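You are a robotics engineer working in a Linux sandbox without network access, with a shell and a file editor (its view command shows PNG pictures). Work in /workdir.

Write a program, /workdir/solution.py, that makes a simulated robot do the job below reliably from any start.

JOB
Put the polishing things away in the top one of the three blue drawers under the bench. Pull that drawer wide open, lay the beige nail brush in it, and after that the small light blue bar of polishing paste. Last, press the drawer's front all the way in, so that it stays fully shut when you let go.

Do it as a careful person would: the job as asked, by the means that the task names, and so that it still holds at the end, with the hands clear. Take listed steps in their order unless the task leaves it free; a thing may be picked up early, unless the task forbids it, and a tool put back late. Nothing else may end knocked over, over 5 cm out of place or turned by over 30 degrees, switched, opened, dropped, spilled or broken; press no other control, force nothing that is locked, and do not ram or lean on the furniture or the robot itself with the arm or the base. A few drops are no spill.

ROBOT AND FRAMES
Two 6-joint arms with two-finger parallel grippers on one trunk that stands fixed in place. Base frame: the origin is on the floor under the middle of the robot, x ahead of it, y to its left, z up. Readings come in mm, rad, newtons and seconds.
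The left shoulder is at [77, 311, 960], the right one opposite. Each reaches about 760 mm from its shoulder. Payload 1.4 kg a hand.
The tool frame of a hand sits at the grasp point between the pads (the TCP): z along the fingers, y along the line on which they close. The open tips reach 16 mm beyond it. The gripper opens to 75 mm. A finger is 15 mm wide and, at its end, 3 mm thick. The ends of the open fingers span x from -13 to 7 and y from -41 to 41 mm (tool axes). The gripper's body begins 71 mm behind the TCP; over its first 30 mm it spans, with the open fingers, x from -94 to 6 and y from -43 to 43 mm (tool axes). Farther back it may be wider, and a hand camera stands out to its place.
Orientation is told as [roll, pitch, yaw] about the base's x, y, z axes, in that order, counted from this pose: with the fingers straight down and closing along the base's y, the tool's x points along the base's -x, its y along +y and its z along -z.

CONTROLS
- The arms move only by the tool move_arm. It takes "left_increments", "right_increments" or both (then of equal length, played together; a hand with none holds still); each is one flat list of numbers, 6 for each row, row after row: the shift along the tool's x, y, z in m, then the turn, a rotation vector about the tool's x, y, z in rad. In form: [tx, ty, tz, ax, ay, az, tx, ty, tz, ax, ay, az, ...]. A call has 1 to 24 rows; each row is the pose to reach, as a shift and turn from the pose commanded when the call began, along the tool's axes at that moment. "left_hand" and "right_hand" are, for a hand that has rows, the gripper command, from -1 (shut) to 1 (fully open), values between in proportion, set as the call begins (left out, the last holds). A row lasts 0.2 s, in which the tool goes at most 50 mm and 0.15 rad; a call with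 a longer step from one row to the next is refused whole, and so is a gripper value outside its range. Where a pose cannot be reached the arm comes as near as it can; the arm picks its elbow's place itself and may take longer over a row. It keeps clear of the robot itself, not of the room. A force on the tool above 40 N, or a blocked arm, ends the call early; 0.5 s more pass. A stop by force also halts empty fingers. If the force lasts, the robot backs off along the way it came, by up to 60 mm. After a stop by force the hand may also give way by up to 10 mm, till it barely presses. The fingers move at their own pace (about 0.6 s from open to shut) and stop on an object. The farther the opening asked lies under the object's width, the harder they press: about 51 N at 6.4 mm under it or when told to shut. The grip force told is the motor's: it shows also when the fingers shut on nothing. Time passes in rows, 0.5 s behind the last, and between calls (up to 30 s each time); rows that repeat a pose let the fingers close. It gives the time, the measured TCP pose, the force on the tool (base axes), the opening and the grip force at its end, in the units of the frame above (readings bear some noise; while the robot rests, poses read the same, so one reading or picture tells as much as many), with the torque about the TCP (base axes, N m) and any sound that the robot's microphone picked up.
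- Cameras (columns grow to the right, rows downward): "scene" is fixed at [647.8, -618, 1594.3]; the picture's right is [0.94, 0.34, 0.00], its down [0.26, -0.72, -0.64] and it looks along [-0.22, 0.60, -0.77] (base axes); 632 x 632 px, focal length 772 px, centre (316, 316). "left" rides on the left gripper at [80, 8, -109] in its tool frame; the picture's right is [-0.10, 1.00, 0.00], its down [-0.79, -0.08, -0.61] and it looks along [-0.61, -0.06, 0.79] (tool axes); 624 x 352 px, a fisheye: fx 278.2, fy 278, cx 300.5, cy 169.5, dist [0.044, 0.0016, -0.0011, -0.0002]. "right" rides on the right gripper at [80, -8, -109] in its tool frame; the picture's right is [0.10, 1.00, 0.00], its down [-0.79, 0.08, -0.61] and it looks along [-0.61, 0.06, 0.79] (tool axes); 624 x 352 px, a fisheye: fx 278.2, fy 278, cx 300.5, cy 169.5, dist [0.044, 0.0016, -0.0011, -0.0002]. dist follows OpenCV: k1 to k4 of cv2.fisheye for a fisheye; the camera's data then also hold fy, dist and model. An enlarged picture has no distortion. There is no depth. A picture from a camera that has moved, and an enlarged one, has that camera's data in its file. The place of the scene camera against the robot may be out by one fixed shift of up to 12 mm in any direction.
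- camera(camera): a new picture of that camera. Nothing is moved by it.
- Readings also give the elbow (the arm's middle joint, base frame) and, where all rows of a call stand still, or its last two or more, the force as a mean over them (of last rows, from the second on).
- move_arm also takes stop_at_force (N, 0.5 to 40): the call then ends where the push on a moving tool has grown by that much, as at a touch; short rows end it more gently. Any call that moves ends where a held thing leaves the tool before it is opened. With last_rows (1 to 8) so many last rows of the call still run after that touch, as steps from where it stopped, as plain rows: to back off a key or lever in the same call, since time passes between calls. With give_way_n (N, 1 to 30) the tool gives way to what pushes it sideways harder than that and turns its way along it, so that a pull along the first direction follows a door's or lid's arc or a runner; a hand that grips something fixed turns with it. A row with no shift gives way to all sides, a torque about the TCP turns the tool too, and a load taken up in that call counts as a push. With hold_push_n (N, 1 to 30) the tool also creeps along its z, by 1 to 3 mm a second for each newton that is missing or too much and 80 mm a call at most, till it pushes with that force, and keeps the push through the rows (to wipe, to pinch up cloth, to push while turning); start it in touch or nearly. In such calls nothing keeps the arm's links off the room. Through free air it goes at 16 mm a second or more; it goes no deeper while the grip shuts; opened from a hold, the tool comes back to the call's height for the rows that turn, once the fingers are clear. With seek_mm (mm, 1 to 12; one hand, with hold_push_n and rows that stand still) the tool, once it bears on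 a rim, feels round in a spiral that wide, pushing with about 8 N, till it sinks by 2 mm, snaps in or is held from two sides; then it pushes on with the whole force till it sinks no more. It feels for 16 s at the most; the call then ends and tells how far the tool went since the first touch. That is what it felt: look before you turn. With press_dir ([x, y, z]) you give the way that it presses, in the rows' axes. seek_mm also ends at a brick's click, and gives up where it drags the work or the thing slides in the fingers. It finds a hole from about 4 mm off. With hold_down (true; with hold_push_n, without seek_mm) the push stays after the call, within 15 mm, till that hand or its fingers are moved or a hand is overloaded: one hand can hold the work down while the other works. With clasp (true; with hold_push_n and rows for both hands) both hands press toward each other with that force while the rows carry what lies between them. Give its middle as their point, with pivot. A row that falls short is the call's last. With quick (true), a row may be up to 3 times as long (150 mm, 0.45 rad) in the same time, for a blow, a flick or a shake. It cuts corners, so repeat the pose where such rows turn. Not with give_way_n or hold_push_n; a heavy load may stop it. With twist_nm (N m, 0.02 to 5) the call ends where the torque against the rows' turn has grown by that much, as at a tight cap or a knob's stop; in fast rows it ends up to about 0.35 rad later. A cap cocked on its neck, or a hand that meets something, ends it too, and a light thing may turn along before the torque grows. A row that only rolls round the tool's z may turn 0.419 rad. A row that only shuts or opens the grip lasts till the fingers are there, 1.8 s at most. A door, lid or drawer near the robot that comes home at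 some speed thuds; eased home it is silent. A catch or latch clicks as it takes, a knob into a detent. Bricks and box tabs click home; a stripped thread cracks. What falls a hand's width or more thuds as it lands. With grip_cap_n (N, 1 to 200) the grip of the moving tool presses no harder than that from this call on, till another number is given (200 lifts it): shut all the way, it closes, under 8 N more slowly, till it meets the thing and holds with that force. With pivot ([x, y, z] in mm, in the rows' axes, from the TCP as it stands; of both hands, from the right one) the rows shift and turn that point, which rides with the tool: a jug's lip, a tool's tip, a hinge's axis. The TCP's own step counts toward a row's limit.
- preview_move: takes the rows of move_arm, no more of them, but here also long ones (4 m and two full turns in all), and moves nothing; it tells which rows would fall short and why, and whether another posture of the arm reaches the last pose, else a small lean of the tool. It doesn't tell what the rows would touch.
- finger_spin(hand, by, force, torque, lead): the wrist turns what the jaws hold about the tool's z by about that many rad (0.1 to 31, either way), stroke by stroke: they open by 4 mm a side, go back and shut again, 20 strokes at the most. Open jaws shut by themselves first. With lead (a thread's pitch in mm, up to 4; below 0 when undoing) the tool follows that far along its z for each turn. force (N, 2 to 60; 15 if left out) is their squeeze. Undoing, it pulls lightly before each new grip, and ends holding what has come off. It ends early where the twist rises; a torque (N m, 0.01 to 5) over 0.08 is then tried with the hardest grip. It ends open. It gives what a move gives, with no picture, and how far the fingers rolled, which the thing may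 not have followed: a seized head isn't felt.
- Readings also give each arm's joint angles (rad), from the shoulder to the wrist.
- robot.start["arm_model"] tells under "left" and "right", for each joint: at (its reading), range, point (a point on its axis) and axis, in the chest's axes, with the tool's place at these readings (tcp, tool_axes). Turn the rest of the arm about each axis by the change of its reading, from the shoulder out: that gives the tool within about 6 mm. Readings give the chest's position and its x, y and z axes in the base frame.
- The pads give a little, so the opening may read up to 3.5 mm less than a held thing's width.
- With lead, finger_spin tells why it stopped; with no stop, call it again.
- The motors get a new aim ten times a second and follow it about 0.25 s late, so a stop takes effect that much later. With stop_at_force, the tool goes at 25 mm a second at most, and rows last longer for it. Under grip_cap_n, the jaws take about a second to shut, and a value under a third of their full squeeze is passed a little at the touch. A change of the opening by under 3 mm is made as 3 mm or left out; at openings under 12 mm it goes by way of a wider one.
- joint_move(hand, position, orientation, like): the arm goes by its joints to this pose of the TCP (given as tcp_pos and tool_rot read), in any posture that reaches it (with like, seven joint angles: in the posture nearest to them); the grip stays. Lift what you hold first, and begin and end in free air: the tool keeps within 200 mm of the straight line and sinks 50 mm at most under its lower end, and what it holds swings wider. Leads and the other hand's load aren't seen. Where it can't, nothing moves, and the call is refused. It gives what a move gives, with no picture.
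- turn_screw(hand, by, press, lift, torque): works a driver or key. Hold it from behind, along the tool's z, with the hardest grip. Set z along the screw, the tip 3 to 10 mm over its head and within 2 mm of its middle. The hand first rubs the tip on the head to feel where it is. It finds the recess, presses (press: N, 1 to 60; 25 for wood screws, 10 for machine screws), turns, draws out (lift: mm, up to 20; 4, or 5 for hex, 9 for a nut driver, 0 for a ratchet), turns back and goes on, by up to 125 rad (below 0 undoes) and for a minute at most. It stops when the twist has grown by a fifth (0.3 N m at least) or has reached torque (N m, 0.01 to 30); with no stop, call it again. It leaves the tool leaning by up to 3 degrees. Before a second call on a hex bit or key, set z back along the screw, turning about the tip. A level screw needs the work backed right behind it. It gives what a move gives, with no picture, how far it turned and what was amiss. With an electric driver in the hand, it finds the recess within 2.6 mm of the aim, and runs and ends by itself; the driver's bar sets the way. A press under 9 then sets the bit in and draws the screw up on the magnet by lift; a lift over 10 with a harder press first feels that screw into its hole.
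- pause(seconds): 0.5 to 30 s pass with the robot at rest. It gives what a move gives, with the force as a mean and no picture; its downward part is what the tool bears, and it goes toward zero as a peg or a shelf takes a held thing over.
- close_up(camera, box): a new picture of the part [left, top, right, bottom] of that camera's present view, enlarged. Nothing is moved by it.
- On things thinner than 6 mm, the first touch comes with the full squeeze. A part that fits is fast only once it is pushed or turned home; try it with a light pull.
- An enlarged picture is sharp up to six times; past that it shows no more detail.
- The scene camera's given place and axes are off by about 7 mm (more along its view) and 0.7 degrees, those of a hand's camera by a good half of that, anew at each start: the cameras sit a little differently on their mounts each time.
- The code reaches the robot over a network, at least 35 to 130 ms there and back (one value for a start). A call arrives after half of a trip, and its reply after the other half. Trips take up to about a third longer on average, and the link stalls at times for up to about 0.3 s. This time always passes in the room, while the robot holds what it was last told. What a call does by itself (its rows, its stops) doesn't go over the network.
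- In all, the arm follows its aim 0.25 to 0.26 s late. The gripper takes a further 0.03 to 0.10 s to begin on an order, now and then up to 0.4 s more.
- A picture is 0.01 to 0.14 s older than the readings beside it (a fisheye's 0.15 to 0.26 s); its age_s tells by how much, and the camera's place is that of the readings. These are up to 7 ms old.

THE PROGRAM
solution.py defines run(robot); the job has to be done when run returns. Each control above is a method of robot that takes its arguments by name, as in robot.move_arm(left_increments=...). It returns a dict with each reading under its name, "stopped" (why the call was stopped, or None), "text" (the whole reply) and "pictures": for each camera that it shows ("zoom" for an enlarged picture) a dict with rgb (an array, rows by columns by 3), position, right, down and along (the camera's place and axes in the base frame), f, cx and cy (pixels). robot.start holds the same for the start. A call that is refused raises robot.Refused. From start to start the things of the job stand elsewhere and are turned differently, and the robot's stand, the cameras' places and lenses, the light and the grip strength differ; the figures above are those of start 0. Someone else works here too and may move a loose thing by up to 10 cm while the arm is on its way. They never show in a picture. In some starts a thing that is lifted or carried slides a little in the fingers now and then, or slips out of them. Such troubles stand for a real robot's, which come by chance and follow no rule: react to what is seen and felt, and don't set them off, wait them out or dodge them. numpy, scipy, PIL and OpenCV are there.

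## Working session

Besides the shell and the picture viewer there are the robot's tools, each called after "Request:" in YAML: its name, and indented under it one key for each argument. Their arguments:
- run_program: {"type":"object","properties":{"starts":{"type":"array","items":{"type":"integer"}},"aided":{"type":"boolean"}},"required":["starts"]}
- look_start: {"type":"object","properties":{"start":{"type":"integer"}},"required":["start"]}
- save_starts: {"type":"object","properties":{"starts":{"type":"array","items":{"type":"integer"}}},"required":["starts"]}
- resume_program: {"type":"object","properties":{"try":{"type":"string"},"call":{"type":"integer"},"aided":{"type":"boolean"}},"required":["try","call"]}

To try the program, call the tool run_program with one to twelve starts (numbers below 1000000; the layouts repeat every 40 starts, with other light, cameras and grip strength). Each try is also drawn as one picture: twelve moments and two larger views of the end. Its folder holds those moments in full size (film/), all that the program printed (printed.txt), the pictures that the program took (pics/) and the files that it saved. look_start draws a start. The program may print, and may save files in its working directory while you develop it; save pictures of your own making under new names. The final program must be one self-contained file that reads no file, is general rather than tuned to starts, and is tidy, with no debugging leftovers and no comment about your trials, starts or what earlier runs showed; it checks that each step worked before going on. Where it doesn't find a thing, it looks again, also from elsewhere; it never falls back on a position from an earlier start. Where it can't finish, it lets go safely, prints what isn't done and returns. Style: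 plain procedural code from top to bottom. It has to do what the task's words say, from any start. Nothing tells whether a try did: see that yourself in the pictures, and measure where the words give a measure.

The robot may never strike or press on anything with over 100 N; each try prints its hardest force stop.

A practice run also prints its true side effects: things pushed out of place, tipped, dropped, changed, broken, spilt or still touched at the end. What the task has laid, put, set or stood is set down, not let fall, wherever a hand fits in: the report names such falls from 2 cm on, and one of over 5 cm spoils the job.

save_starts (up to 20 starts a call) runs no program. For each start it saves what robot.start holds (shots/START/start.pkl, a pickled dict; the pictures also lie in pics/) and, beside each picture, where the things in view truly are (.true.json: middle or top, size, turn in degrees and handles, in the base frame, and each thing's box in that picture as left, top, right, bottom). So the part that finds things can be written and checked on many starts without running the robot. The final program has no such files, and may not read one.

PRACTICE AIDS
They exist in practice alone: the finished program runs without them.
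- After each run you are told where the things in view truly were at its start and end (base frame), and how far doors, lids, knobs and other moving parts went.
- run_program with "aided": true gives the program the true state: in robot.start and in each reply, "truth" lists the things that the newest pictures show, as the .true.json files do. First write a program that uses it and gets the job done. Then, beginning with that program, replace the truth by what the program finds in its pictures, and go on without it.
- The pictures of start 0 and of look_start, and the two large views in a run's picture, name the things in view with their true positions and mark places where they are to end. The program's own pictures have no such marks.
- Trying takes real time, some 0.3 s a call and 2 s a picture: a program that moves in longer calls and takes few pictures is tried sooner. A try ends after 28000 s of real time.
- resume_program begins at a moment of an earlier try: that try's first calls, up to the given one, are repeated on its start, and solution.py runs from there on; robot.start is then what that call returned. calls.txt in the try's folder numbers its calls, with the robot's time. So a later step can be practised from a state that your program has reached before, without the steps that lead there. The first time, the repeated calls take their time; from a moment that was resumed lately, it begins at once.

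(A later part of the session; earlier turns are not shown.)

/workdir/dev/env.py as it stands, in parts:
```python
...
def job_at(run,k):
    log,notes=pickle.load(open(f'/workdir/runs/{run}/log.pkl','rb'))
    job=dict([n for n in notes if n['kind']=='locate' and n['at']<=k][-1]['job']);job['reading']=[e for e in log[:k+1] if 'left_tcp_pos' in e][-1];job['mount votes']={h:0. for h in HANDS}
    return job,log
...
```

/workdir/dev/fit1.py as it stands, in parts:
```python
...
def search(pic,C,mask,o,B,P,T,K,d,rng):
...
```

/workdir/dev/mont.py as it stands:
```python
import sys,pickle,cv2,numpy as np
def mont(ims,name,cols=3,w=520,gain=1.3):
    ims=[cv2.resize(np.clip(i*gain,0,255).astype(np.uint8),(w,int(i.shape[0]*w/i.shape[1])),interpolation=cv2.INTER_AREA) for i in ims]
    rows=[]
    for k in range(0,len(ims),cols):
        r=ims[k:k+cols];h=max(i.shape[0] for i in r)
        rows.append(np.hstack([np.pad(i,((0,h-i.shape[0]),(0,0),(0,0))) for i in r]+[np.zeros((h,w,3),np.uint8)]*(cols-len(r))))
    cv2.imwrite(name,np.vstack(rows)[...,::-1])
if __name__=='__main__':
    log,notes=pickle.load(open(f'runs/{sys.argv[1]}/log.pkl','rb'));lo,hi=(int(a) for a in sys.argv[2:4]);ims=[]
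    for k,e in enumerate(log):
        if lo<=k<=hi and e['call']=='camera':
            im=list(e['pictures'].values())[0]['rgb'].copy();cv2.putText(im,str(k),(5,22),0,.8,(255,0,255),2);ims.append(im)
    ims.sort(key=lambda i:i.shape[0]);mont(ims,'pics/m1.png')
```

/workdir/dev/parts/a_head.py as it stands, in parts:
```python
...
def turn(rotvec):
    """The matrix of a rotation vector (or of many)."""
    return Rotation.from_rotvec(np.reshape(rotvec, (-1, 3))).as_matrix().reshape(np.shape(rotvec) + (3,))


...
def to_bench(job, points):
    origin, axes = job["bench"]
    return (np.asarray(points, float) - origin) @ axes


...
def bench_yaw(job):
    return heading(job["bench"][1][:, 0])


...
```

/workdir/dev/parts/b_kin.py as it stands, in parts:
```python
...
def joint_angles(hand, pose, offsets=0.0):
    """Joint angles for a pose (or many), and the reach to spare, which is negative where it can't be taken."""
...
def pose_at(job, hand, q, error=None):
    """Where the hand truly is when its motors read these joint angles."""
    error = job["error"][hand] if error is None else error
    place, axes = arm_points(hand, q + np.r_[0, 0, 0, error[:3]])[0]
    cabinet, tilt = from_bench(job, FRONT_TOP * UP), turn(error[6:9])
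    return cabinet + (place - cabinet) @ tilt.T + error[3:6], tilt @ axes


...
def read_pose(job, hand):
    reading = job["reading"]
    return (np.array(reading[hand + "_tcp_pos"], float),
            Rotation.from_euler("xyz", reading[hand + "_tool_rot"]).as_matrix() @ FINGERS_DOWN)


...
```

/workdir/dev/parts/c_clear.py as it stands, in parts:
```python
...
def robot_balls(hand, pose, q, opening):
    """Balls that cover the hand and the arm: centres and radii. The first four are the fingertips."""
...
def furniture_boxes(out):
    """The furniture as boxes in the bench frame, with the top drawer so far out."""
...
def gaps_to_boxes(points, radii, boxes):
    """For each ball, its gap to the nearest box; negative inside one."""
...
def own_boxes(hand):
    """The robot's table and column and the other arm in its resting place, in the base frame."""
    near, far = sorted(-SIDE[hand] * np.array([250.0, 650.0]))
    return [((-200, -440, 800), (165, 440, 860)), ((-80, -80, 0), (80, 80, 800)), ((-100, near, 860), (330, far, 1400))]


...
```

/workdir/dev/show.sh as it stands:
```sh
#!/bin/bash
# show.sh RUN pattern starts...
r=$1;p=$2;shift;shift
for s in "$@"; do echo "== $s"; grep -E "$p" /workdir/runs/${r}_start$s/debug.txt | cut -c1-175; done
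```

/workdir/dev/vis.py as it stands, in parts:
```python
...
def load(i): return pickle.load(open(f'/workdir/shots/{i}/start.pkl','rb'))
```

```bash
cd /workdir; dev/show.sh 015 "plan|!!|gripped|lifted|touch|laid|still|lag|down" 93; dev/show.sh 015 "plan|!!|gripped|still" 95 127 94 134
```

```text
== 93
 53 plan PUSH left cost 13.2 [ 11. -15.   0. -22.  59.] at [178. 160. 781.] 47 
 56 still 0.82 [-1.7  5.6 -2.7] [-2.2]
 61 down [ 0.   0.2 -0.7] [-6.9, 0.9, 2.9]
 62 lag [-1.3 -4.1 -2.2] [-11.2, 2.7, 2.1]
 68 plan PUSH right cost 5.4 [ -3.  29.   0. -36.  69.] at [183. 151. 787.] 24 
 71 still 1.0 [-0.1  3.2 -1.8] [0.4]
 75 down [-0.1 -0.8 -0.7] [-7.3, -2.0, 2.0]
 76 lag [-1.8  4.  -2.3] [-9.1, -5.2, 2.3]
 83 plan left cost 2.5 lean 48 skew -0 along -23 at [183. 179. 781.] 170 
 86 still 0.99 [-1.1  2.5  0. ] [0.2]
 95 down [ 0.3  0.3 -0.8] [3.1, -0.5, 0.7]
 97 gripped 36.0 16.3 
 98 lifted 36.3 
!! [call 99 move_arm stopped: stopped in row 1 (left hand): the held thing left the tool; the commanded pose is now the measured one]
 99 !! slipped 0.0 [153.7 186.9 840.8] 
103 plan left cost 1.6 lean 48 skew -8 along -15 at [174. 178. 782.] -7 
106 still 0.92 [ 0.7  0.8 -0.3] [1.7]
116 down [-0.4 -1.4  2.7] [-0.7, -0.2, 2.2]
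118 gripped 35.6 15.5 
119 lifted 35.6 
!! [call 120 move_arm stopped: stopped in row 8 (left hand): the held thing left the tool; the commanded pose is now the measured one]
120 !! slipped 1.6 [103.9  46.4 885.5] 
124 plan left cost 3.9 lean 52 skew -0 along -23 at [160.  70. 781.] 156 
127 still 0.98 [-1.3 -1.3  1. ] [-0.4]
134 down [ 0.8 -0.5  3.7] [9.2, -4.9, -0.3]
136 gripped 35.6 16.0 
137 lifted 35.6 
!! [call 138 move_arm stopped: stopped in row 5 (left hand): the held thing left the tool; the commanded pose is now the measured one]
138 !! slipped 26.0 [102.9  51.  889.5] 
142 plan right cost 2.2 lean 48 skew 8 along -23 at [ 99. 125. 776.] 40 
145 still 0.64 [ 6.9  3.6 -0.9] [-0.9]
155 down [1.5 3.1 2.4] [-3.2, -2.9, 4.5]
157 gripped 35.6 16.3 
158 lifted 35.6 
164 touch 35.6 6.2 
166 laid 35.6 [ 0.6  0.2 -2. ] [-0.3, -0.3, 2.6] 
170 still 0.71 [ 6.5  3.5 -0.1] [-0.2]
173 plan left cost 1.8 lean 48 skew -24 along 0 at [ 94. 196. 781.] 67 
176 still 1.0 [-0.1 -3.3  1.4] [-0.1]
184 down [-0.2  0.2  1.4] [-7.4, 4.3, 3.0]
186 gripped 24.5 15.9 
187 lifted 24.5 
193 touch 24.8 6.7 
198 laid 24.8 [ 2.8 -4.2  2.1] [-3.3, 3.3, 9.9] 
202 still 1.0 [ 5.5 -5.1  1.9] [-2.3]
== 95
 36 plan right cost 0.2 lean 48 skew 0 along 0 at [ 76.  12. 783.] 23 
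 39 still 0.87 [-1.2 -3.4 -0.3] [0.3]
 47 gripped 35.8 16.1 
!! [call 49 move_arm stopped: stopped in row 4 (right hand): the held thing left the tool; the commanded pose is now the measured one]
 49 !! slipped 15.0 [ 49.6   1.5 893.2] 
 53 plan right cost 0.2 lean 52 skew 0 along 0 at [ 87.   7. 784.] 19 
 56 still 0.09 [3.9 7.4 1.8] [-20.5]
 60 plan right cost 7.1 lean 64 skew -16 along -38 at [143.  53. 782.] 19 
 63 still 0.9 [-1.6  0.5  5.1] [0.4]
 69 gripped 36.5 16.6 
 84 still 1.0 [14.4  7.9 -0.4] [0.6]
 87 plan left cost 2.7 lean 52 skew -16 along -17 at [125. 153. 780.] 16 
 90 still 1.0 [ 0.5  5.1 -0.6] [0.2]
 99 gripped 24.6 16.2 
115 still 1.0 [ 5.4 -1.8 -1.3] [-0.1]
== 127
 36 plan left cost 4.1 lean 76 skew -16 along -8 at [ 57. 221. 780.] 63 
 39 still 0.89 [-4.6  1.6  5.2] [1.7]
 46 gripped 35.6 16.5 
 62 still 0.94 [ 2.9 -4.4  2.3] [1.1]
 65 plan PUSH left cost 12.1 [-90. -40.   0.   0.  64.] at [119. 170. 782.] 78 
 68 still 1.0 [-0.8 -0.4 -1.6] [3.3]
 79 plan PUSH right cost 5.7 [22.  2.  0. 36. 79.] at [ 36. 148. 783.] 77 
 82 still 0.99 [ 3.6 -6.2  1.7] [2.]
 97 plan PUSH left cost 6.6 [27. 12.  0. 50. 69.] at [ 72. 128. 779.] 89 
100 still 0.99 [2.5 4.  1.3] [7.6]
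114 plan left cost 5.3 lean 60 skew 32 along -17 at [107. 146. 781.] 135 
117 still 1.0 [-0.2  0.8 -0.1] [0.1]
126 gripped 24.8 15.7 
142 still 0.97 [ 6.8 -1.5  1.9] [-0.1]
== 94
 34 plan left cost 12.1 lean 49 skew 24 along -8 at [157.  60. 773.] 64 
 37 still 0.15 [-2.5 -2.6 -0.4] [9.8]
 39 plan left cost 8.6 lean 44 skew 16 along 0 at [152. 118. 775.] 64 
 42 still 0.91 [-1.9  1.1 -0.9] [-1.6]
 50 gripped 35.7 18.0 
 63 still 1.0 [-1.2  2.4 -1.8] [3.3]
 66 plan PUSH left cost 3.2 [-27.  13.   0. -50.  24.] at [ 62. 270. 775.] 89 
 69 still 0.89 [-1.7  0.7 -0.5] [1.3]
 83 plan right cost 1.1 lean 60 skew -16 along 0 at [ 36. 283. 782.] 66 
 86 still 0.97 [-5.5 -3.6  1.1] [-1.4]
 98 gripped 24.6 16.1 
114 still 0.98 [0.6 3.4 0.3] [-0.3]
== 134
 37 plan left cost 15.7 lean 52 skew 24 along -15 at [160.  44. 775.] 62 
 40 still 0.87 [ 2.8 -1.4 -0.5] [-0.5]
 52 gripped 37.0 18.0 
 65 still 1.0 [-6.8 -2.6 -1.6] [-1.4]
 68 plan PUSH left cost 3.2 [-27.  13.   0. -50.  24.] at [ 63. 265. 776.] 89 
 71 still 0.85 [-2.1  3.9  1.1] [0.9]
 85 plan right cost 0.9 lean 56 skew -16 along 0 at [ 38. 282. 783.] 62 
 88 still 0.88 [-5.7 -2.1 -0.9] [-1.]
100 gripped 24.7 16.4 
117 still 1.0 [ 4.6 -3.4 -2. ] [-0.9]
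```

```bash
cd /workdir; cat dev/t19.py dev/t20.py; python3 dev/t19.py 015_start133 right 30 66 | cut -c1-170; head -60 runs/015_start93/debug.txt | grep -v votes | sed -n '8,40p' | cut -c1-150
```

```text
exec(open('/workdir/dev/env.py').read())
run,hand,lo,hi=sys.argv[1],sys.argv[2],int(sys.argv[3]),int(sys.argv[4])
job,log=job_at(run,lo)
for k in range(lo,hi+1):
    e=log[k]
    if 'left_tcp_pos' not in e: print(k,e['call']);continue
    job['reading']=e;inc=e['args'].get(hand+'_increments')
    P=read_pose(job,hand)
    print(k,'rows',len(inc)//6 if inc else None,'last(base)',(P[1]@np.array(inc[-6:-3])*1000).round(1) if inc else '',to_bench(job,true_pose(job,hand)[0]).round(1),'F',np.array(e[hand+'_wrist_force']),'w',e[hand+'_gripper_width'],'spare %.0f'%joint_angles(hand,P)[1],{a:b for a,b in e['args'].items() if 'incr' not in a},e['stopped'] or '')
exec(open('/workdir/dev/env.py').read())
run=sys.argv[1];ks=[int(a) for a in sys.argv[2:]]
ims=[]
for k,job,v,osp in replay(run):
    if k in ks:
        locate(job,v,osp);im=v['rgb'].copy()
        for n,p in job['things'].items(): draw_thing(im,v,n,p)
        ims.append(cv2.resize(im,(624,352)) if im.shape[0]!=352 else im)
while len(ims)%2: ims.append(0*ims[0])
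cv2.imwrite('pics/m1.png',np.vstack([np.hstack(ims[i:i+2]) for i in range(0,len(ims),2)])[...,::-1])
30 rows 3 last(base) [-3.9 -0.1 -0.7] [-317.5    0.9  643.9] F [ 5.1 -3.4 -0.2] w 9.1 spare 144 {} 
31 rows 3 last(base) [-3.9 -0.1 -0.7] [-321.9    0.7  643.7] F [ 4.5 -1.9 -0.1] w 9.1 spare 142 {} 
32 rows 2 last(base) [37.5  2.1  3.5] [-319.4   -0.3  643.7] F [-0.5 -0.6  2.2] w 9.1 spare 142 {} 
33 rows 1 last(base) [0. 0. 0.] [-320.2   -0.8  644.1] F [-0.1 -0.6 -0.8] w 28.1 spare 142 {'right_hand': -0.2533333333333333} 
34 rows 5 last(base) [ 4.4  1.8 69.8] [-316.3    1.8  710. ] F [ 0.8  2.6 -2.8] w 28.1 spare 139 {} 
35 camera
36 rows 14 last(base) [  6.   -6.  340.3] [-398.2  214.4  955.7] F [ 0.2  0.5 -1.7] w 74.9 spare 147 {'right_hand': 1.0} 
37 rows 13 last(base) [ -80.2 -202.3    9.2] [-476.4  183.6  957.8] F [1.4 7.5 1.5] w 74.9 spare 137 {'right_hand': 1.0} 
38 camera
39 rows 5 last(base) [-31.2  52.9  24.8] [-477.3  181.8  956.8] F [0.7 2.5 0.3] w 74.9 spare 136 {'right_hand': 1.0} 
40 camera
41 rows 9 last(base) [141.8  89.7  13.6] [-338.9  124.4  905.3] F [-3.5 -1.9  0.8] w 74.9 spare 130 {'right_hand': 1.0} 
42 camera
43 rows 18 last(base) [-81.8  58.3  35. ] [-439.7  126.2  916.9] F [0.7 1.7 1.8] w 74.9 spare 103 {'right_hand': 1.0} 
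44 camera
45 rows 19 last(base) [ 444.  -148.3   36.1] [-242.9  296.1  972.2] F [-1.8 -1.7 -1.1] w 74.9 spare 1 {} 
46 camera
47 rows 21 last(base) [-352.6   31.1 -369.3] [-307.3  330.2  930.8] F [-2.1 -4.3  0.3] w 74.9 spare -0 {'right_hand': 1.0} 
48 camera
49 rows 3 last(base) [  1.9  23.9 -32. ] [-306.8  332.8  921.4] F [ 1.5  3.4 -0.9] w 35.9 spare 0 {'right_hand': -0.040000000000000036} 
50 rows 1 last(base) [ -5.4  -1.3 -16.8] [-310.8  331.4  908.7] F [1.9 2.3 0.5] w 35.9 spare 1 {} 
51 rows 1 last(base) [ -2.4  -2.7 -16.7] [-315.   329.5  890.6] F [-1.2 -4.   0.2] w 35.9 spare 1 {} 
52 rows 1 last(base) [  0.6  -4.  -16.6] [-317.4  326.6  873.1] F [ 1.1  4.8 -1.7] w 35.9 spare 1 {} 
53 rows 1 last(base) [  2.3  -4.7 -16.5] [-313.   320.3  862.3] F [-1.  -2.6  1.5] w 35.9 spare 1 {} 
54 rows 20 last(base) [ -28.6  -63.8 -185.1] [-341.1  257.6  679.1] F [-1.1  0.   2.8] w 35.9 spare 84 {} 
55 rows 19 last(base) [ -27.3  -60.9 -175.7] [-345.3  246.4  649.1] F [-0.1 -0.3  1.8] w 35.9 spare 90 {} 
56 rows 1 last(base) [  8.3 -11.7 -10.5] [-338.8  230.4  634.3] F [-2.3 -2.8  2. ] w 35.9 spare 89 {} 
57 rows 1 last(base) [  5.2 -17.6  -0.3] [-335.7  215.9  630.8] F [ 0.7  3.4 -1.4] w 35.9 spare 91 {} 
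58 rows 1 last(base) [  4.2 -19.    2.6] [-339.6  195.4  629. ] F [ 1.1  6.2 -4.4] w 35.8 spare 98 {} 
59 rows 1 last(base) [  4.1 -20.    4.1] [-341.   176.   634.2] F [ 0.8  8.2 -6.5] w 35.8 spare 107 {} 
60 rows 1 last(base) [0. 0. 0.] [-336.3  170.5  633.7] F [ 0.1  2.3 -3.6] w 0.0 spare 108 {'grip_cap_n': 200, 'right_hand': -1.0} 
61 rows 18 last(base) [107.4 196.9 583.3] [-280.7  347.   870.9] F [-0.2 -0.1  0.2] w 0.0 spare 1 {} 
62 rows 1 last(base) [0. 0. 0.] [-280.7  347.1  873. ] F [-1.  -1.7  1.7] w 28.0 spare 0 {'right_hand': -0.2533333333333333} 
63 rows 5 last(base) [-13.8 -55.   41. ] [-300.1  291.2  900.8] F [ 3.8 12.7  1.1] w 28.0 spare 43 {} 
64 camera
65 rows 13 last(base) [-120.5  112.2  260.2] [-478.4  166.5 1082.8] F [0.5 3.7 1.4] w 75.0 spare -3 {'right_hand': 1.0} 
66 camera
 16 slide left [  0. 648.   0.   1.] [ 0. 30. 35. 92.] gap 15.0 spare 23.0
 16 slide right [  0. 648.   0.  -1.] [ 0. 30. 50. 92.] gap 15.0 spare 94.0
 18 locate right True [  4.1 137.  148.   22.   22.   -0.2   0.4]
 22 grip 9.3 [  0.3   0.8 648.4]
 24 bear [-313.4    0.9  643.5] [4.4 0.1 0.4] 
 25 bear [-316.5    0.9  643.4] [ 6.2  4.4 -3.5] 
 29 locate right False [  2.6  22.   53.    9.   18.  311.3   2.4]
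 31 locate right True [  5.9  80.  128.   41.   69.  292.1   2. ]
 33 locate right False [  3.   25.   73.    8.   32.  294.4   1.8]
 38 grip 9.0 [-289.6    0.8  646.5]
 39 bear [-310.1    2.2  646.6] [3.2 0.1 0.4] 
 40 bear [-313.5    2.4  646.8] [ 4.2 -0.4 -0.8] 
 41 bear [-318.1    2.3  646.6] [ 4.3  1.3 -2.1] 
 45 locate right False [  1.3  25.   56.    9.   19.  312.3   2.3]
 47 locate right True [  3.6  74.  132.   35.   73.  309.4   2. ]
 49 locate right True [  0.7  43.   44.    4.    4.  308.6   1.9]
 51 locate scene True [  0.4  78.  162.   26.   30.  308.    2.4]
 51 find scene nail 780.0 99 [176.3 176.7 779.2] [44.2]
 51 find scene bar  780.0 99 [ 90.7 191.6 779.7] [75.4]
 53 locate left False [  0.    0.    0.    0.    0.  309.4   3.6]
 53 find left nail 780.0 98 [177.8 159.7 781.2] [46.5]
 53 tumbled? [68.8 63.2]
 53 find left bar  780.0 69 [ 91.7 172.1 780.1] [76.2]
 53 plan PUSH left cost 13.2 [ 11. -15.   0. -22.  59.] at [178. 160. 781.] 47 
 55 above [ 1.7 -1.8 51.7]
 56 locate left False [  0.    0.    0.    0.    0.  309.4   3.6]
 56 tumbled? [81.7 46.3 55.8 59.9]
 56 still 0.82 [-1.7  5.6 -2.7] [-2.2]
 61 down [ 0.   0.2 -0.7] [-6.9, 0.9, 2.9]
 62 lag [-1.3 -4.1 -2.2] [-11.2, 2.7, 2.1]
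 65 pushed 
 68 locate right False [  0.1   6.   56.    0.    0.  309.4   3.6]
 68 tumbled? [ 0. -5. -5. -5.]
```

```bash
cd /workdir; python3 dev/t20.py 015_start133 35 38 44 66 92 46
```

```text
(no output)
```

View /workdir/pics/m1.png

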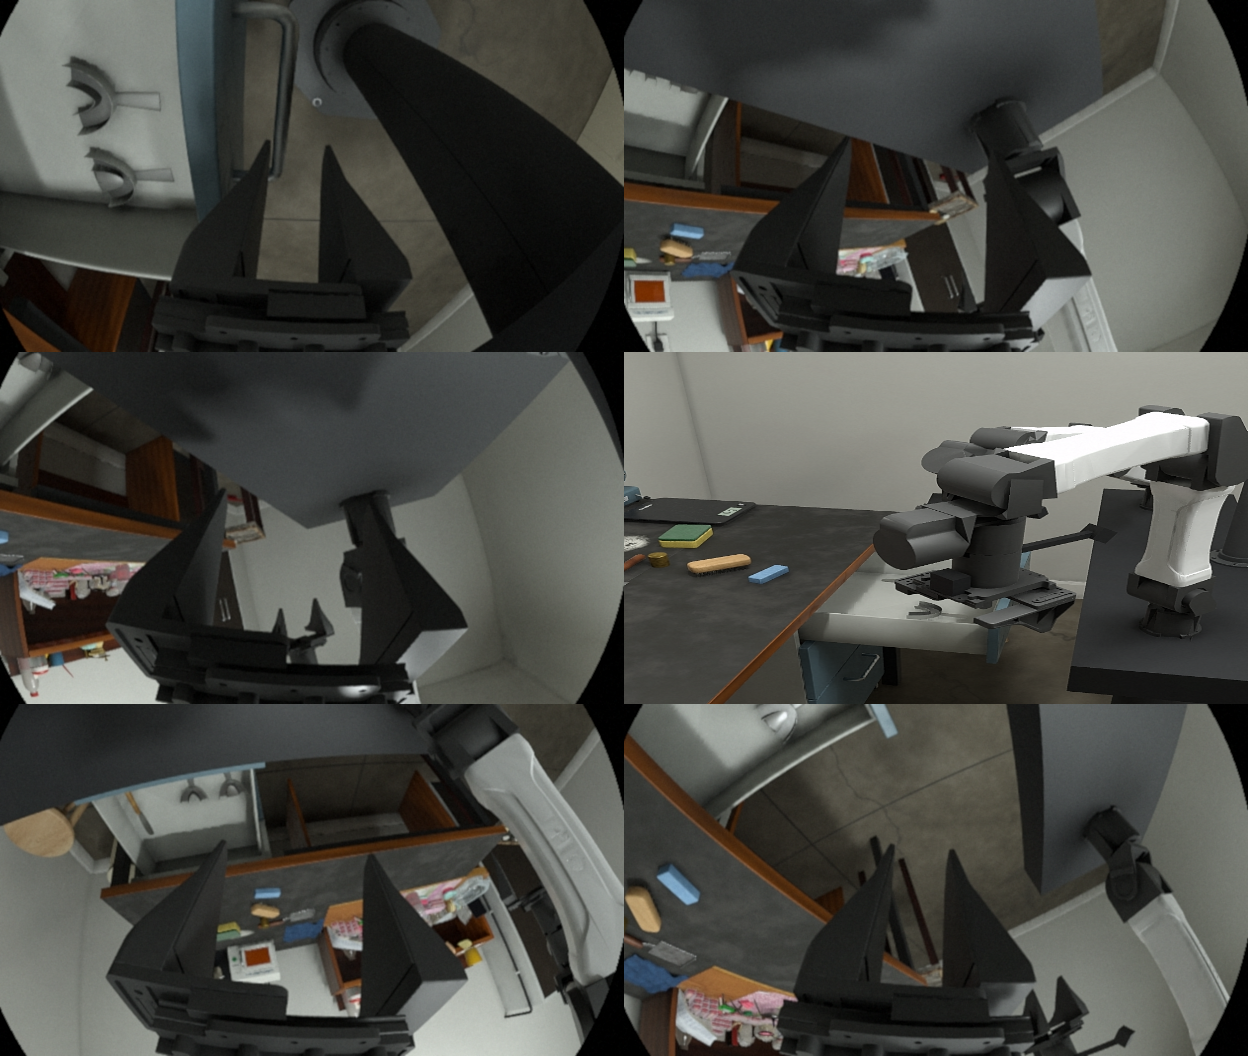

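```bash
cd /workdir; cat > dev/t29.py <<'E'
exec(open('/workdir/dev/env.py').read())
np.set_printoptions(precision=2,suppress=True,linewidth=200)
run,hand,lo,hi=sys.argv[1],sys.argv[2],int(sys.argv[3]),int(sys.argv[4])
job,log=job_at(run,lo);print(job['bench'][0],bench_yaw(job))
for k in range(lo,hi+1):
    e=log[k]
    if 'left_tcp_pos' not in e: continue
    job['reading']=e;P=read_pose(job,hand)
    print(k,P[0].round(),np.array(e[hand+'_joint angles']),joint_angles(hand,P)[0])
    if str(k) in sys.argv[5:]: print(e['text'][:700])
E
python3 dev/t29.py 015_start133 right 34 47 45; python3 dev/t29.py 015_start93 right 26 46;  python3 dev/t19.py 015_start93 right 23 33 | cut -c1-150
```

```text
[535.3  -69.41   0.  ] 0.0011010400048827858
34 [232. -48. 710.] [ 1.03  0.74  0.    2.02  0.39  1.52 -0.57] [ 1.03  0.74  2.03  0.39  0.04 -0.57]
36 [147. 164. 962.] [1.37 0.24 0.   1.79 0.33 1.65 0.5 ] [ 1.37  0.24  1.79  0.33 -0.08  0.5 ]
37 [ 68. 134. 963.] [1.49 0.18 0.   1.8  0.53 1.58 0.74] [ 1.49  0.18  1.8   0.52 -0.01  0.74]
39 [ 67. 132. 962.] [1.49 0.18 0.   1.8  0.53 1.58 0.74] [ 1.49  0.18  1.8   0.53 -0.01  0.74]
41 [209.  73. 909.] [ 1.    0.17  0.    2.08  0.26  0.95 -0.62] [ 1.    0.17  2.09  0.26  0.62 -0.62]
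43 [106.  76. 923.] [ 1.35 -0.03  0.    2.26  0.13  1.39  0.24] [ 1.35 -0.03  2.26  0.13  0.18  0.24]
45 [304. 246. 978.] [1.1  1.06 0.   0.34 1.07 1.46 0.27] [1.1  1.06 0.34 1.07 0.11 0.27]
clock: 80.5
left_tcp_pos: [219.9, 480.2, 1006.6]
left_tool_rot: [0.011, -0.014, 0.921]
left_wrist_force: [2.0, 0.4, 0.0]
left_moment: [0.05, 0.0, 0.03]
left_gripper_width: 75.0
left_grasp_force: 0.1
left_joint angles: [-0.85, 0.04, 0.0, 1.677, 1.412, 1.583, 0.072]
left_elbow: [80.2, 323.1, 1224.0]
right_tcp_pos: [304.1, 245.5, 977.6]
right_tool_rot: [0.307, -0.618, 0.768]
right_wrist_force: [-1.8, -1.7, -1.1]
right_moment: [0.01, -0.07, 0.04]
right_gripper_width: 74.9
right_grasp_force: 0.0
right_joint angles: [1.101, 1.058, 0.0, 0.344, 1.066, 1.464, 0.272]
right_elbow: [173.1, -77.1, 1090.0]
right hand out of reach, approached as far as the arm can: row 9 (row 9: the arm can't take that pos
47 [239. 280. 936.] [1.24 1.16 0.   0.29 1.05 1.47 0.09] [1.24 1.19 0.24 1.07 0.1  0.09]
[550.06 -73.85   0.  ] -0.0021738490243537957
26 [234. -48. 642.] [ 1.07  0.94  0.    2.05  0.09  1.62 -0.53] [ 1.07  0.94  2.05  0.09 -0.05 -0.53]
27 [232. -49. 642.] [ 1.07  0.94  0.    2.05  0.1   1.62 -0.53] [ 1.07  0.94  2.05  0.1  -0.04 -0.53]
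28 [230. -49. 709.] [ 1.07  0.7   0.    2.11  0.28  1.62 -0.53] [ 1.07  0.7   2.11  0.28 -0.04 -0.53]
30 [219. -45. 820.] [0.91 0.36 0.   2.07 0.68 1.59 0.89] [ 0.91  0.36  2.07  0.68 -0.02  0.89]
32 [255. -49. 718.] [ 1.03  0.68  0.    2.1   0.27  1.67 -0.54] [ 1.03  0.68  2.1   0.27 -0.1  -0.54]
34 [254. -49. 679.] [ 1.03  0.81  0.    2.08  0.16  1.67 -0.54] [ 1.03  0.82  2.08  0.16 -0.1  -0.54]
35 [252. -50. 648.] [ 1.03  0.93  0.    2.04  0.1   1.66 -0.55] [ 1.03  0.93  2.04  0.1  -0.09 -0.55]
36 [253. -50. 647.] [ 1.03  0.93  0.    2.04  0.09  1.66 -0.56] [ 1.03  0.93  2.04  0.1  -0.09 -0.55]
37 [255. -50. 646.] [ 1.03  0.93  0.    2.04  0.09  1.66 -0.56] [ 1.03  0.93  2.04  0.09 -0.09 -0.56]
38 [259. -48. 645.] [ 1.02  0.94  0.    2.03  0.08  1.66 -0.57] [ 1.02  0.94  2.03  0.08 -0.09 -0.57]
39 [238. -47. 644.] [ 1.06  0.93  0.    2.05  0.09  1.63 -0.54] [ 1.06  0.93  2.05  0.09 -0.06 -0.54]
40 [235. -46. 645.] [ 1.07  0.93  0.    2.05  0.09  1.62 -0.53] [ 1.07  0.93  2.06  0.09 -0.05 -0.53]
41 [230. -46. 644.] [ 1.08  0.93  0.    2.06  0.09  1.62 -0.52] [ 1.08  0.93  2.06  0.09 -0.05 -0.52]
42 [233. -47. 644.] [ 1.08  0.93  0.    2.06  0.09  1.63 -0.52] [ 1.08  0.93  2.06  0.09 -0.06 -0.52]
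43 [231. -47. 644.] [ 1.08  0.93  0.    2.06  0.09  1.62 -0.52] [ 1.08  0.93  2.06  0.09 -0.05 -0.52]
44 [229. -47. 711.] [ 1.08  0.69  0.    2.11  0.28  1.62 -0.52] [ 1.08  0.69  2.11  0.28 -0.05 -0.52]
46 [216. -46. 819.] [0.92 0.35 0.   2.09 0.67 1.59 0.91] [ 0.91  0.35  2.08  0.67 -0.02  0.91]
23 rows 17 last(base) [-169.3   -0.3   81.6] [-182.     2.7  646.4] F [ 4.8  3.8 -2.8] w 9.3 spare 142 {} 
24 rows 16 last(base) [-121.6   -2.1   66.8] [-315.     0.8  644.2] F [4.4 0.1 0.4] w 9.0 spare 135 {} 
25 rows 3 last(base) [-4.  -0.1 -0.3] [-318.     0.9  644.1] F [ 6.2  4.4 -3.5] w 9.0 spare 135 {} 
26 rows 1 last(base) [17.7  1.2 -2.7] [-316.1    0.2  643.8] F [-0.3 -2.2  0.6] w 9.0 spare 134 {} 
27 rows 1 last(base) [0. 0. 0.] [-318.1   -0.4  643.8] F [ 0.3  0.3 -0.2] w 27.9 spare 134 {'right_hand': -0.2533333333333333} 
28 rows 5 last(base) [-1.9  0.6 70. ] [-320.6   -0.5  710.7] F [ 2.1  1.1 -2.5] w 27.9 spare 127 {} 
29 camera
30 rows 17 last(base) [  1.5   1.1 110.3] [-332.     5.7  821.6] F [2.9 3.9 0.9] w 74.7 spare 123 {'right_hand': 1.0} 
31 camera
32 rows 20 last(base) [  21.9   30.  -104.5] [-295.6    0.4  719.4] F [ 1.3  2.2 -0.6] w 74.7 spare 128 {'right_hand': 1.0} 
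33 camera
```

```bash
cd /workdir; cat > dev/t30.py <<'E'
exec(open('/workdir/dev/env.py').read())
np.set_printoptions(precision=2,suppress=True,linewidth=200)
run,hand,k=sys.argv[1],sys.argv[2],int(sys.argv[3])
job,log=job_at(run,k);print([l for l in log[k]['text'].splitlines() if ': [' not in l and len(l)>40]);print([a for a in log[k] if not a.startswith(('left','right'))])
job['reading']=[e for e in log[:k] if 'left_tcp_pos' in e][-1];P=read_pose(job,hand)
inc=np.array(log[k]['args'][hand+'_increments']).reshape(-1,6)
G=P[0]+inc[:,:3]@P[1].T*1000,P[1]@turn(inc[:,3:])
q,s=joint_angles(hand,G)
T=pose_at(job,hand,q);c,r=robot_balls(hand,T,q,75.)
fb=gaps_to_boxes(to_bench(job,c),r,furniture_boxes(job['out']));ob=gaps_to_boxes(c,r,own_boxes(hand))
for i in range(len(q)): print(i+1,G[0][i].round(),q[i],round(s[i]),'furn',fb[i].min().round(),fb[i].argmin(),'own',ob[i].min().round(),ob[i].argmin())
E
python3 dev/t30.py 015_start133 right 45; python3 dev/t30.py 015_start93 right 30; grep -l "out of reach" runs/01[1-5]*/calls.txt | head; python3 - <<'E'
import pickle,glob,re
for f in sorted(glob.glob('/workdir/runs/01[1-5]*/log.pkl')):
    log,_=pickle.load(open(f,'rb'))
    L=[(k,l[:150]) for k,e in enumerate(log) for l in e.get('text','').splitlines() if re.search('reach|short|can.t|near the|posture',l) and k]
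    if L: print(f[14:-8],len(L),[k for k,_ in L][:12],L[0][1][:130])
E
```

```text
["right hand out of reach, approached as far as the arm can: row 9 (row 9: the arm can't take that pose from this posture; short by 36.0 mm and 0.052 rad)"]
['stopped', 'text', 'clock', 'chest position', 'chest axes', 'pictures', 'call', 'args']
1 [122. 105. 934.] [1.33 0.07 2.11 0.2  0.15 0.24] 127 furn 385.0 4 own 44.0 0
2 [141. 132. 944.] [1.31 0.17 1.94 0.27 0.14 0.25] 151 furn 373.0 4 own 55.0 0
3 [163. 158. 953.] [1.28 0.28 1.77 0.35 0.12 0.26] 143 furn 358.0 0 own 62.0 13
4 [187. 181. 961.] [1.25 0.39 1.58 0.44 0.11 0.26] 112 furn 340.0 0 own 37.0 13
5 [214. 202. 968.] [1.22 0.5  1.38 0.54 0.11 0.27] 81 furn 321.0 0 own 14.0 13
6 [243. 221. 974.] [1.18 0.63 1.14 0.66 0.11 0.27] 51 furn 301.0 0 own -5.0 13
7 [274. 236. 979.] [1.14 0.79 0.84 0.81 0.11 0.27] 23 furn 279.0 0 own -21.0 13
8 [307. 247. 983.] [1.1  1.1  0.24 1.12 0.12 0.28] -4 furn 258.0 0 own -31.0 13
9 [340. 255. 985.] [1.05 1.12 0.24 1.13 0.13 0.28] -29 furn 237.0 0 own -11.0 13
10 [375. 258. 986.] [1.   1.13 0.24 1.14 0.14 0.28] -53 furn 216.0 0 own 4.0 11
11 [410. 257. 986.] [0.95 1.14 0.24 1.16 0.16 0.29] -74 furn 196.0 0 own 27.0 1
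12 [444. 250. 984.] [0.9  1.16 0.24 1.18 0.18 0.29] -94 furn 178.0 0 own 51.0 1
13 [476. 238. 981.] [0.85 1.17 0.24 1.2  0.2  0.29] -110 furn 161.0 0 own 78.0 1
14 [506. 221. 976.] [0.79 1.18 0.24 1.24 0.23 0.28] -125 furn 146.0 0 own 106.0 5
15 [532. 198. 971.] [0.73 1.19 0.24 1.28 0.26 0.28] -136 furn 134.0 0 own 115.0 30
16 [553. 170. 966.] [0.68 1.2  0.24 1.33 0.29 0.27] -143 furn 124.0 0 own 113.0 30
17 [567. 139. 961.] [0.62 1.21 0.24 1.39 0.32 0.25] -148 furn 118.0 0 own 113.0 30
18 [574. 105. 957.] [0.56 1.22 0.24 1.46 0.35 0.23] -149 furn 115.0 0 own 112.0 30
19 [574.  71. 954.] [0.51 1.23 0.24 1.55 0.38 0.21] -147 furn 117.0 0 own 112.0 30
[]
['stopped', 'text', 'clock', 'chest position', 'chest axes', 'pictures', 'call', 'args']
1 [262. -61. 720.] [ 0.97  0.67  2.08  0.32 -0.05 -0.55] 130 furn 14.0 0 own 45.0 9
2 [292. -76. 733.] [ 0.87  0.65  2.06  0.35 -0.05 -0.57] 134 furn 24.0 1 own 66.0 9
3 [320. -91. 749.] [ 0.78  0.61  2.04  0.38 -0.06 -0.58] 137 furn 34.0 1 own 90.0 9
4 [317. -77. 773.] [ 0.81  0.54  2.02  0.43 -0.07 -0.51] 139 furn 57.0 1 own 86.0 9
5 [293. -53. 785.] [ 0.91  0.51  2.01  0.47 -0.08 -0.42] 141 furn 70.0 1 own 63.0 9
6 [268. -33. 801.] [ 0.98  0.49  1.96  0.55 -0.08 -0.29] 142 furn 92.0 1 own 40.0 9
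7 [267. -33. 813.] [ 0.98  0.49  1.9   0.65 -0.09 -0.18] 128 furn 104.0 1 own 42.0 9
8 [274. -40. 819.] [ 0.94  0.5   1.86  0.71 -0.1  -0.1 ] 119 furn 107.0 1 own 53.0 9
9 [281. -48. 820.] [ 0.91  0.52  1.83  0.75 -0.13 -0.01] 113 furn 106.0 1 own 64.0 9
10 [285. -55. 818.] [ 0.89  0.53  1.82  0.76 -0.15  0.09] 111 furn 102.0 1 own 71.0 9
11 [282. -58. 812.] [ 0.89  0.54  1.84  0.76 -0.18  0.2 ] 111 furn 95.0 1 own 64.0 22
12 [272. -58. 807.] [ 0.9   0.53  1.87  0.74 -0.19  0.34] 114 furn 90.0 1 own 51.0 22
13 [260. -56. 804.] [ 0.92  0.51  1.92  0.71 -0.18  0.47] 118 furn 90.0 1 own 42.0 22
14 [248. -53. 805.] [ 0.92  0.47  1.96  0.7  -0.15  0.59] 121 furn 94.0 1 own 42.0 22
15 [238. -51. 808.] [ 0.92  0.44  2.    0.68 -0.11  0.69] 122 furn 101.0 1 own 46.0 22
16 [228. -49. 813.] [ 0.91  0.4   2.04  0.68 -0.06  0.79] 124 furn 109.0 1 own 49.0 9
17 [220. -47. 819.] [ 0.9   0.35  2.08  0.67 -0.01  0.89] 124 furn 118.0 1 own 48.0 8
015_start133 39 [37, 39, 45, 47, 49, 55, 61, 65, 67, 69, 71, 73] right hand out of reach, approached as far as the arm can: row 3 (row 3: the arm would meet the robot's body; short by 11.0 mm and
```

```bash
cd /workdir; python3 dev/t30.py 015_start133 right 37 | cut -c1-220;  python3 dev/t30.py 015_start133 right 121 | cut -c1-220 | head -8; python3 - <<'E'
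import pickle,glob,re,collections
log,_=pickle.load(open('/workdir/runs/015_start133/log.pkl','rb'))
print(collections.Counter(re.sub(r'[\d.]+','#',l)[:200] for e in log[1:] for l in e.get('text','').splitlines() if ': [' not in l and len(l)>40 and 'camera' not in l))
print(log[0]['arm_model']['right'][:2] if isinstance(log[0]['arm_model']['right'],list) else list(log[0]['arm_model']['right']))
E
```

```text
["right hand out of reach, approached as far as the arm can: row 3 (row 3: the arm would meet the robot's body; short by 11.0 mm and 0.052 rad)"]
['stopped', 'text', 'clock', 'chest position', 'chest axes', 'pictures', 'call', 'args']
1 [112. 157. 964.] [ 1.43  0.22  1.79  0.39 -0.06  0.58] 146 furn 263.0 0 own 64.0 13
2 [ 80. 143. 962.] [ 1.48  0.19  1.81  0.46 -0.03  0.68] 139 furn 276.0 0 own 68.0 0
3 [ 57. 124. 958.] [ 1.51  0.17  1.82  0.55 -0.01  0.78] 134 furn 287.0 0 own 63.0 0
4 [ 49. 108. 955.] [1.51 0.16 1.83 0.63 0.   0.88] 130 furn 292.0 0 own 61.0 0
5 [ 54.  96. 954.] [1.49 0.16 1.82 0.71 0.   0.96] 119 furn 291.0 0 own 61.0 0
6 [ 71.  89. 954.] [ 1.45  0.16  1.79  0.77 -0.02  1.02] 109 furn 284.0 0 own 63.0 0
7 [ 95.  85. 956.] [ 1.4   0.17  1.76  0.83 -0.05  1.08] 101 furn 276.0 0 own 66.0 0
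8 [120.  80. 959.] [ 1.35  0.18  1.74  0.87 -0.1   1.13] 94 furn 268.0 0 own 71.0 0
9 [140.  70. 961.] [ 1.32  0.17  1.73  0.92 -0.17  1.19] 87 furn 264.0 0 own 74.0 0
10 [134.  45. 958.] [ 1.35  0.12  1.79  0.98 -0.24  1.29] 78 furn 267.0 0 own 74.0 0
11 [112.  18. 950.] [ 1.42  0.06  1.87  1.03 -0.28  1.39] 70 furn 274.0 0 own 69.0 0
12 [ 91.  -9. 942.] [ 1.49 -0.    1.96  1.07 -0.3   1.48] 64 furn 281.0 0 own 63.0 0
13 [ 72. -38. 934.] [ 1.56 -0.06  2.05  1.11 -0.32  1.56] 58 furn 287.0 1 own 57.0 1
["stopped in row 2 (right hand): the arm was blocked (arm near the robot's body); the commanded pose is now the measured one"]
['stopped', 'text', 'clock', 'chest position', 'chest axes', 'stops so far', 'stopped in row 2 (right hand)', 'pictures', 'call', 'args']
1 [  28.   20. 1005.] [ 1.61  0.17  1.53  1.25  0.24 -0.5 ] 37 furn 505.0 22 own 121.0 0
2 [  28.   11. 1004.] [ 1.61  0.14  1.56  1.25  0.21 -0.38] 37 furn 505.0 8 own 121.0 0
3 [  27.    2. 1004.] [ 1.62  0.12  1.59  1.25  0.18 -0.27] 37 furn 503.0 4 own 120.0 0
4 [  26.   -6. 1004.] [ 1.62  0.1   1.62  1.25  0.15 -0.15] 37 furn 503.0 4 own 120.0 0
5 [  25.  -14. 1003.] [ 1.63  0.08  1.64  1.26  0.12 -0.04] 37 furn 503.0 4 own 120.0 0
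6 [  24.  -22. 1003.] [1.63 0.05 1.67 1.26 0.09 0.08] 36 furn 503.0 0 own 120.0 0
Counter({"right hand out of reach, approached as far as the arm can: row # (row #: the arm would meet the robot's body; short by # mm and # rad)": 22, 'right hand out of reach, approached as far as the arm can: row # (row #: joint # at its end (# is at the shoulder); short by # mm and # rad)': 11, 'right hand out of reach, approached as far as the arm can: row # (row #: the arm is stretched; short by # mm and # rad)': 3, "right hand out of reach, approached as far as the arm can: row # (row #: the arm can't take that pose from this posture; short by # mm and # rad)": 2, 'stopped in row # (right hand): the force on the tool passed its limit at # N (the readings are from after the stop); the commanded pose is now the measured one': 2, "stopped in row # (right hand): the arm was blocked (arm near the robot's body); the commanded pose is now the measured one": 1})
['at', 'range', 'point', 'axis', 'slides', 'tcp', 'tool_axes']
```

```bash
cd /workdir; cat > solution.py <<'E'
def run(robot):
    r=robot.start
    print(r['right_tcp_pos'],r['right_tool_rot'],r['right_joint angles'],r['clock'])
    try:
        r=robot.joint_move(hand='right',position=r['right_tcp_pos'],orientation=r['right_tool_rot'],like=r['right_joint angles'])
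        print(r['right_tcp_pos'],r['right_tool_rot'],r['right_joint angles'],r['clock'],r['stopped'],[l for l in r['text'].splitlines() if ': [' not in l and len(l)>40])
    except robot.Refused as e: print('refused',e)
    r=robot.move_arm(right_increments=[-0.04,0,0,0,0,0])
    print(r['right_tcp_pos'],r['right_tool_rot'],r['right_joint angles'],r['clock'],[l for l in r['text'].splitlines() if ': [' not in l and len(l)>40])
E
sed -n 36,40p runs/015_start133/calls.txt | cut -c1-100
```

```text
36 67.5 s move_arm
37 68.6 s move_arm
38 68.7 s camera
39 69.9 s move_arm
40 70.0 s camera
```

Request:
resume_program:
  try: "015_start133"
  call: 37
  aided: true

```text
start 133: the program ran to its end; ended at 70 s after 2 calls; force stops 0; side effects: none; picture: runs/016_start133/film.png
truly, at the start (base frame, mm): top drawer middle [726.0, -65.0, 612.0], slid to 0.0 (shut 0.0, open 320.0); nail brush middle [722.0, 98.0, 797.0], turned -136.0 degrees; polishing paste bar middle [637.0, 111.0, 789.0], turned -105.0 degrees
truly, at the end (base frame, mm): top drawer middle [420.0, -65.0, 612.0], slid to 306.2 (shut 0.0, open 320.0); nail brush middle [722.0, 98.0, 797.0], turned -136.0 degrees; drawer top top [454.0, -65.0, 579.0], turned -90.0 degrees; polishing paste bar middle [637.0, 111.0, 789.0], turned -105.0 degrees
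truly, parts that move: top drawer slides from 0 (shut) to 320 (open) mm: 0 at the start, 0 to 314 on the way, 306.2 at the end; middle drawer slides from 0 (shut) to 320 (open) mm: 0 at the start, 0 to 0 on the way, 0 at the end; kitchen scale tare button slides from 0 (shut) to 2 (open) mm: -0 at the start, -0 to -0 on the way, -0 at the end
[67.7, 134.1, 963.5] [0.452, -0.463, 0.639] [1.491, 0.185, 0.0, 1.798, 0.525, 1.585, 0.738] 68.6
[68.4, 134.2, 962.7] [0.45, -0.463, 0.639] [1.489, 0.187, 0.0, 1.798, 0.525, 1.585, 0.738] 69.4 None []
[94.3, 154.2, 983.5] [0.456, -0.468, 0.634] [1.426, 0.257, 0.0, 1.632, 0.613, 1.55, 0.689] 70.2 []
```

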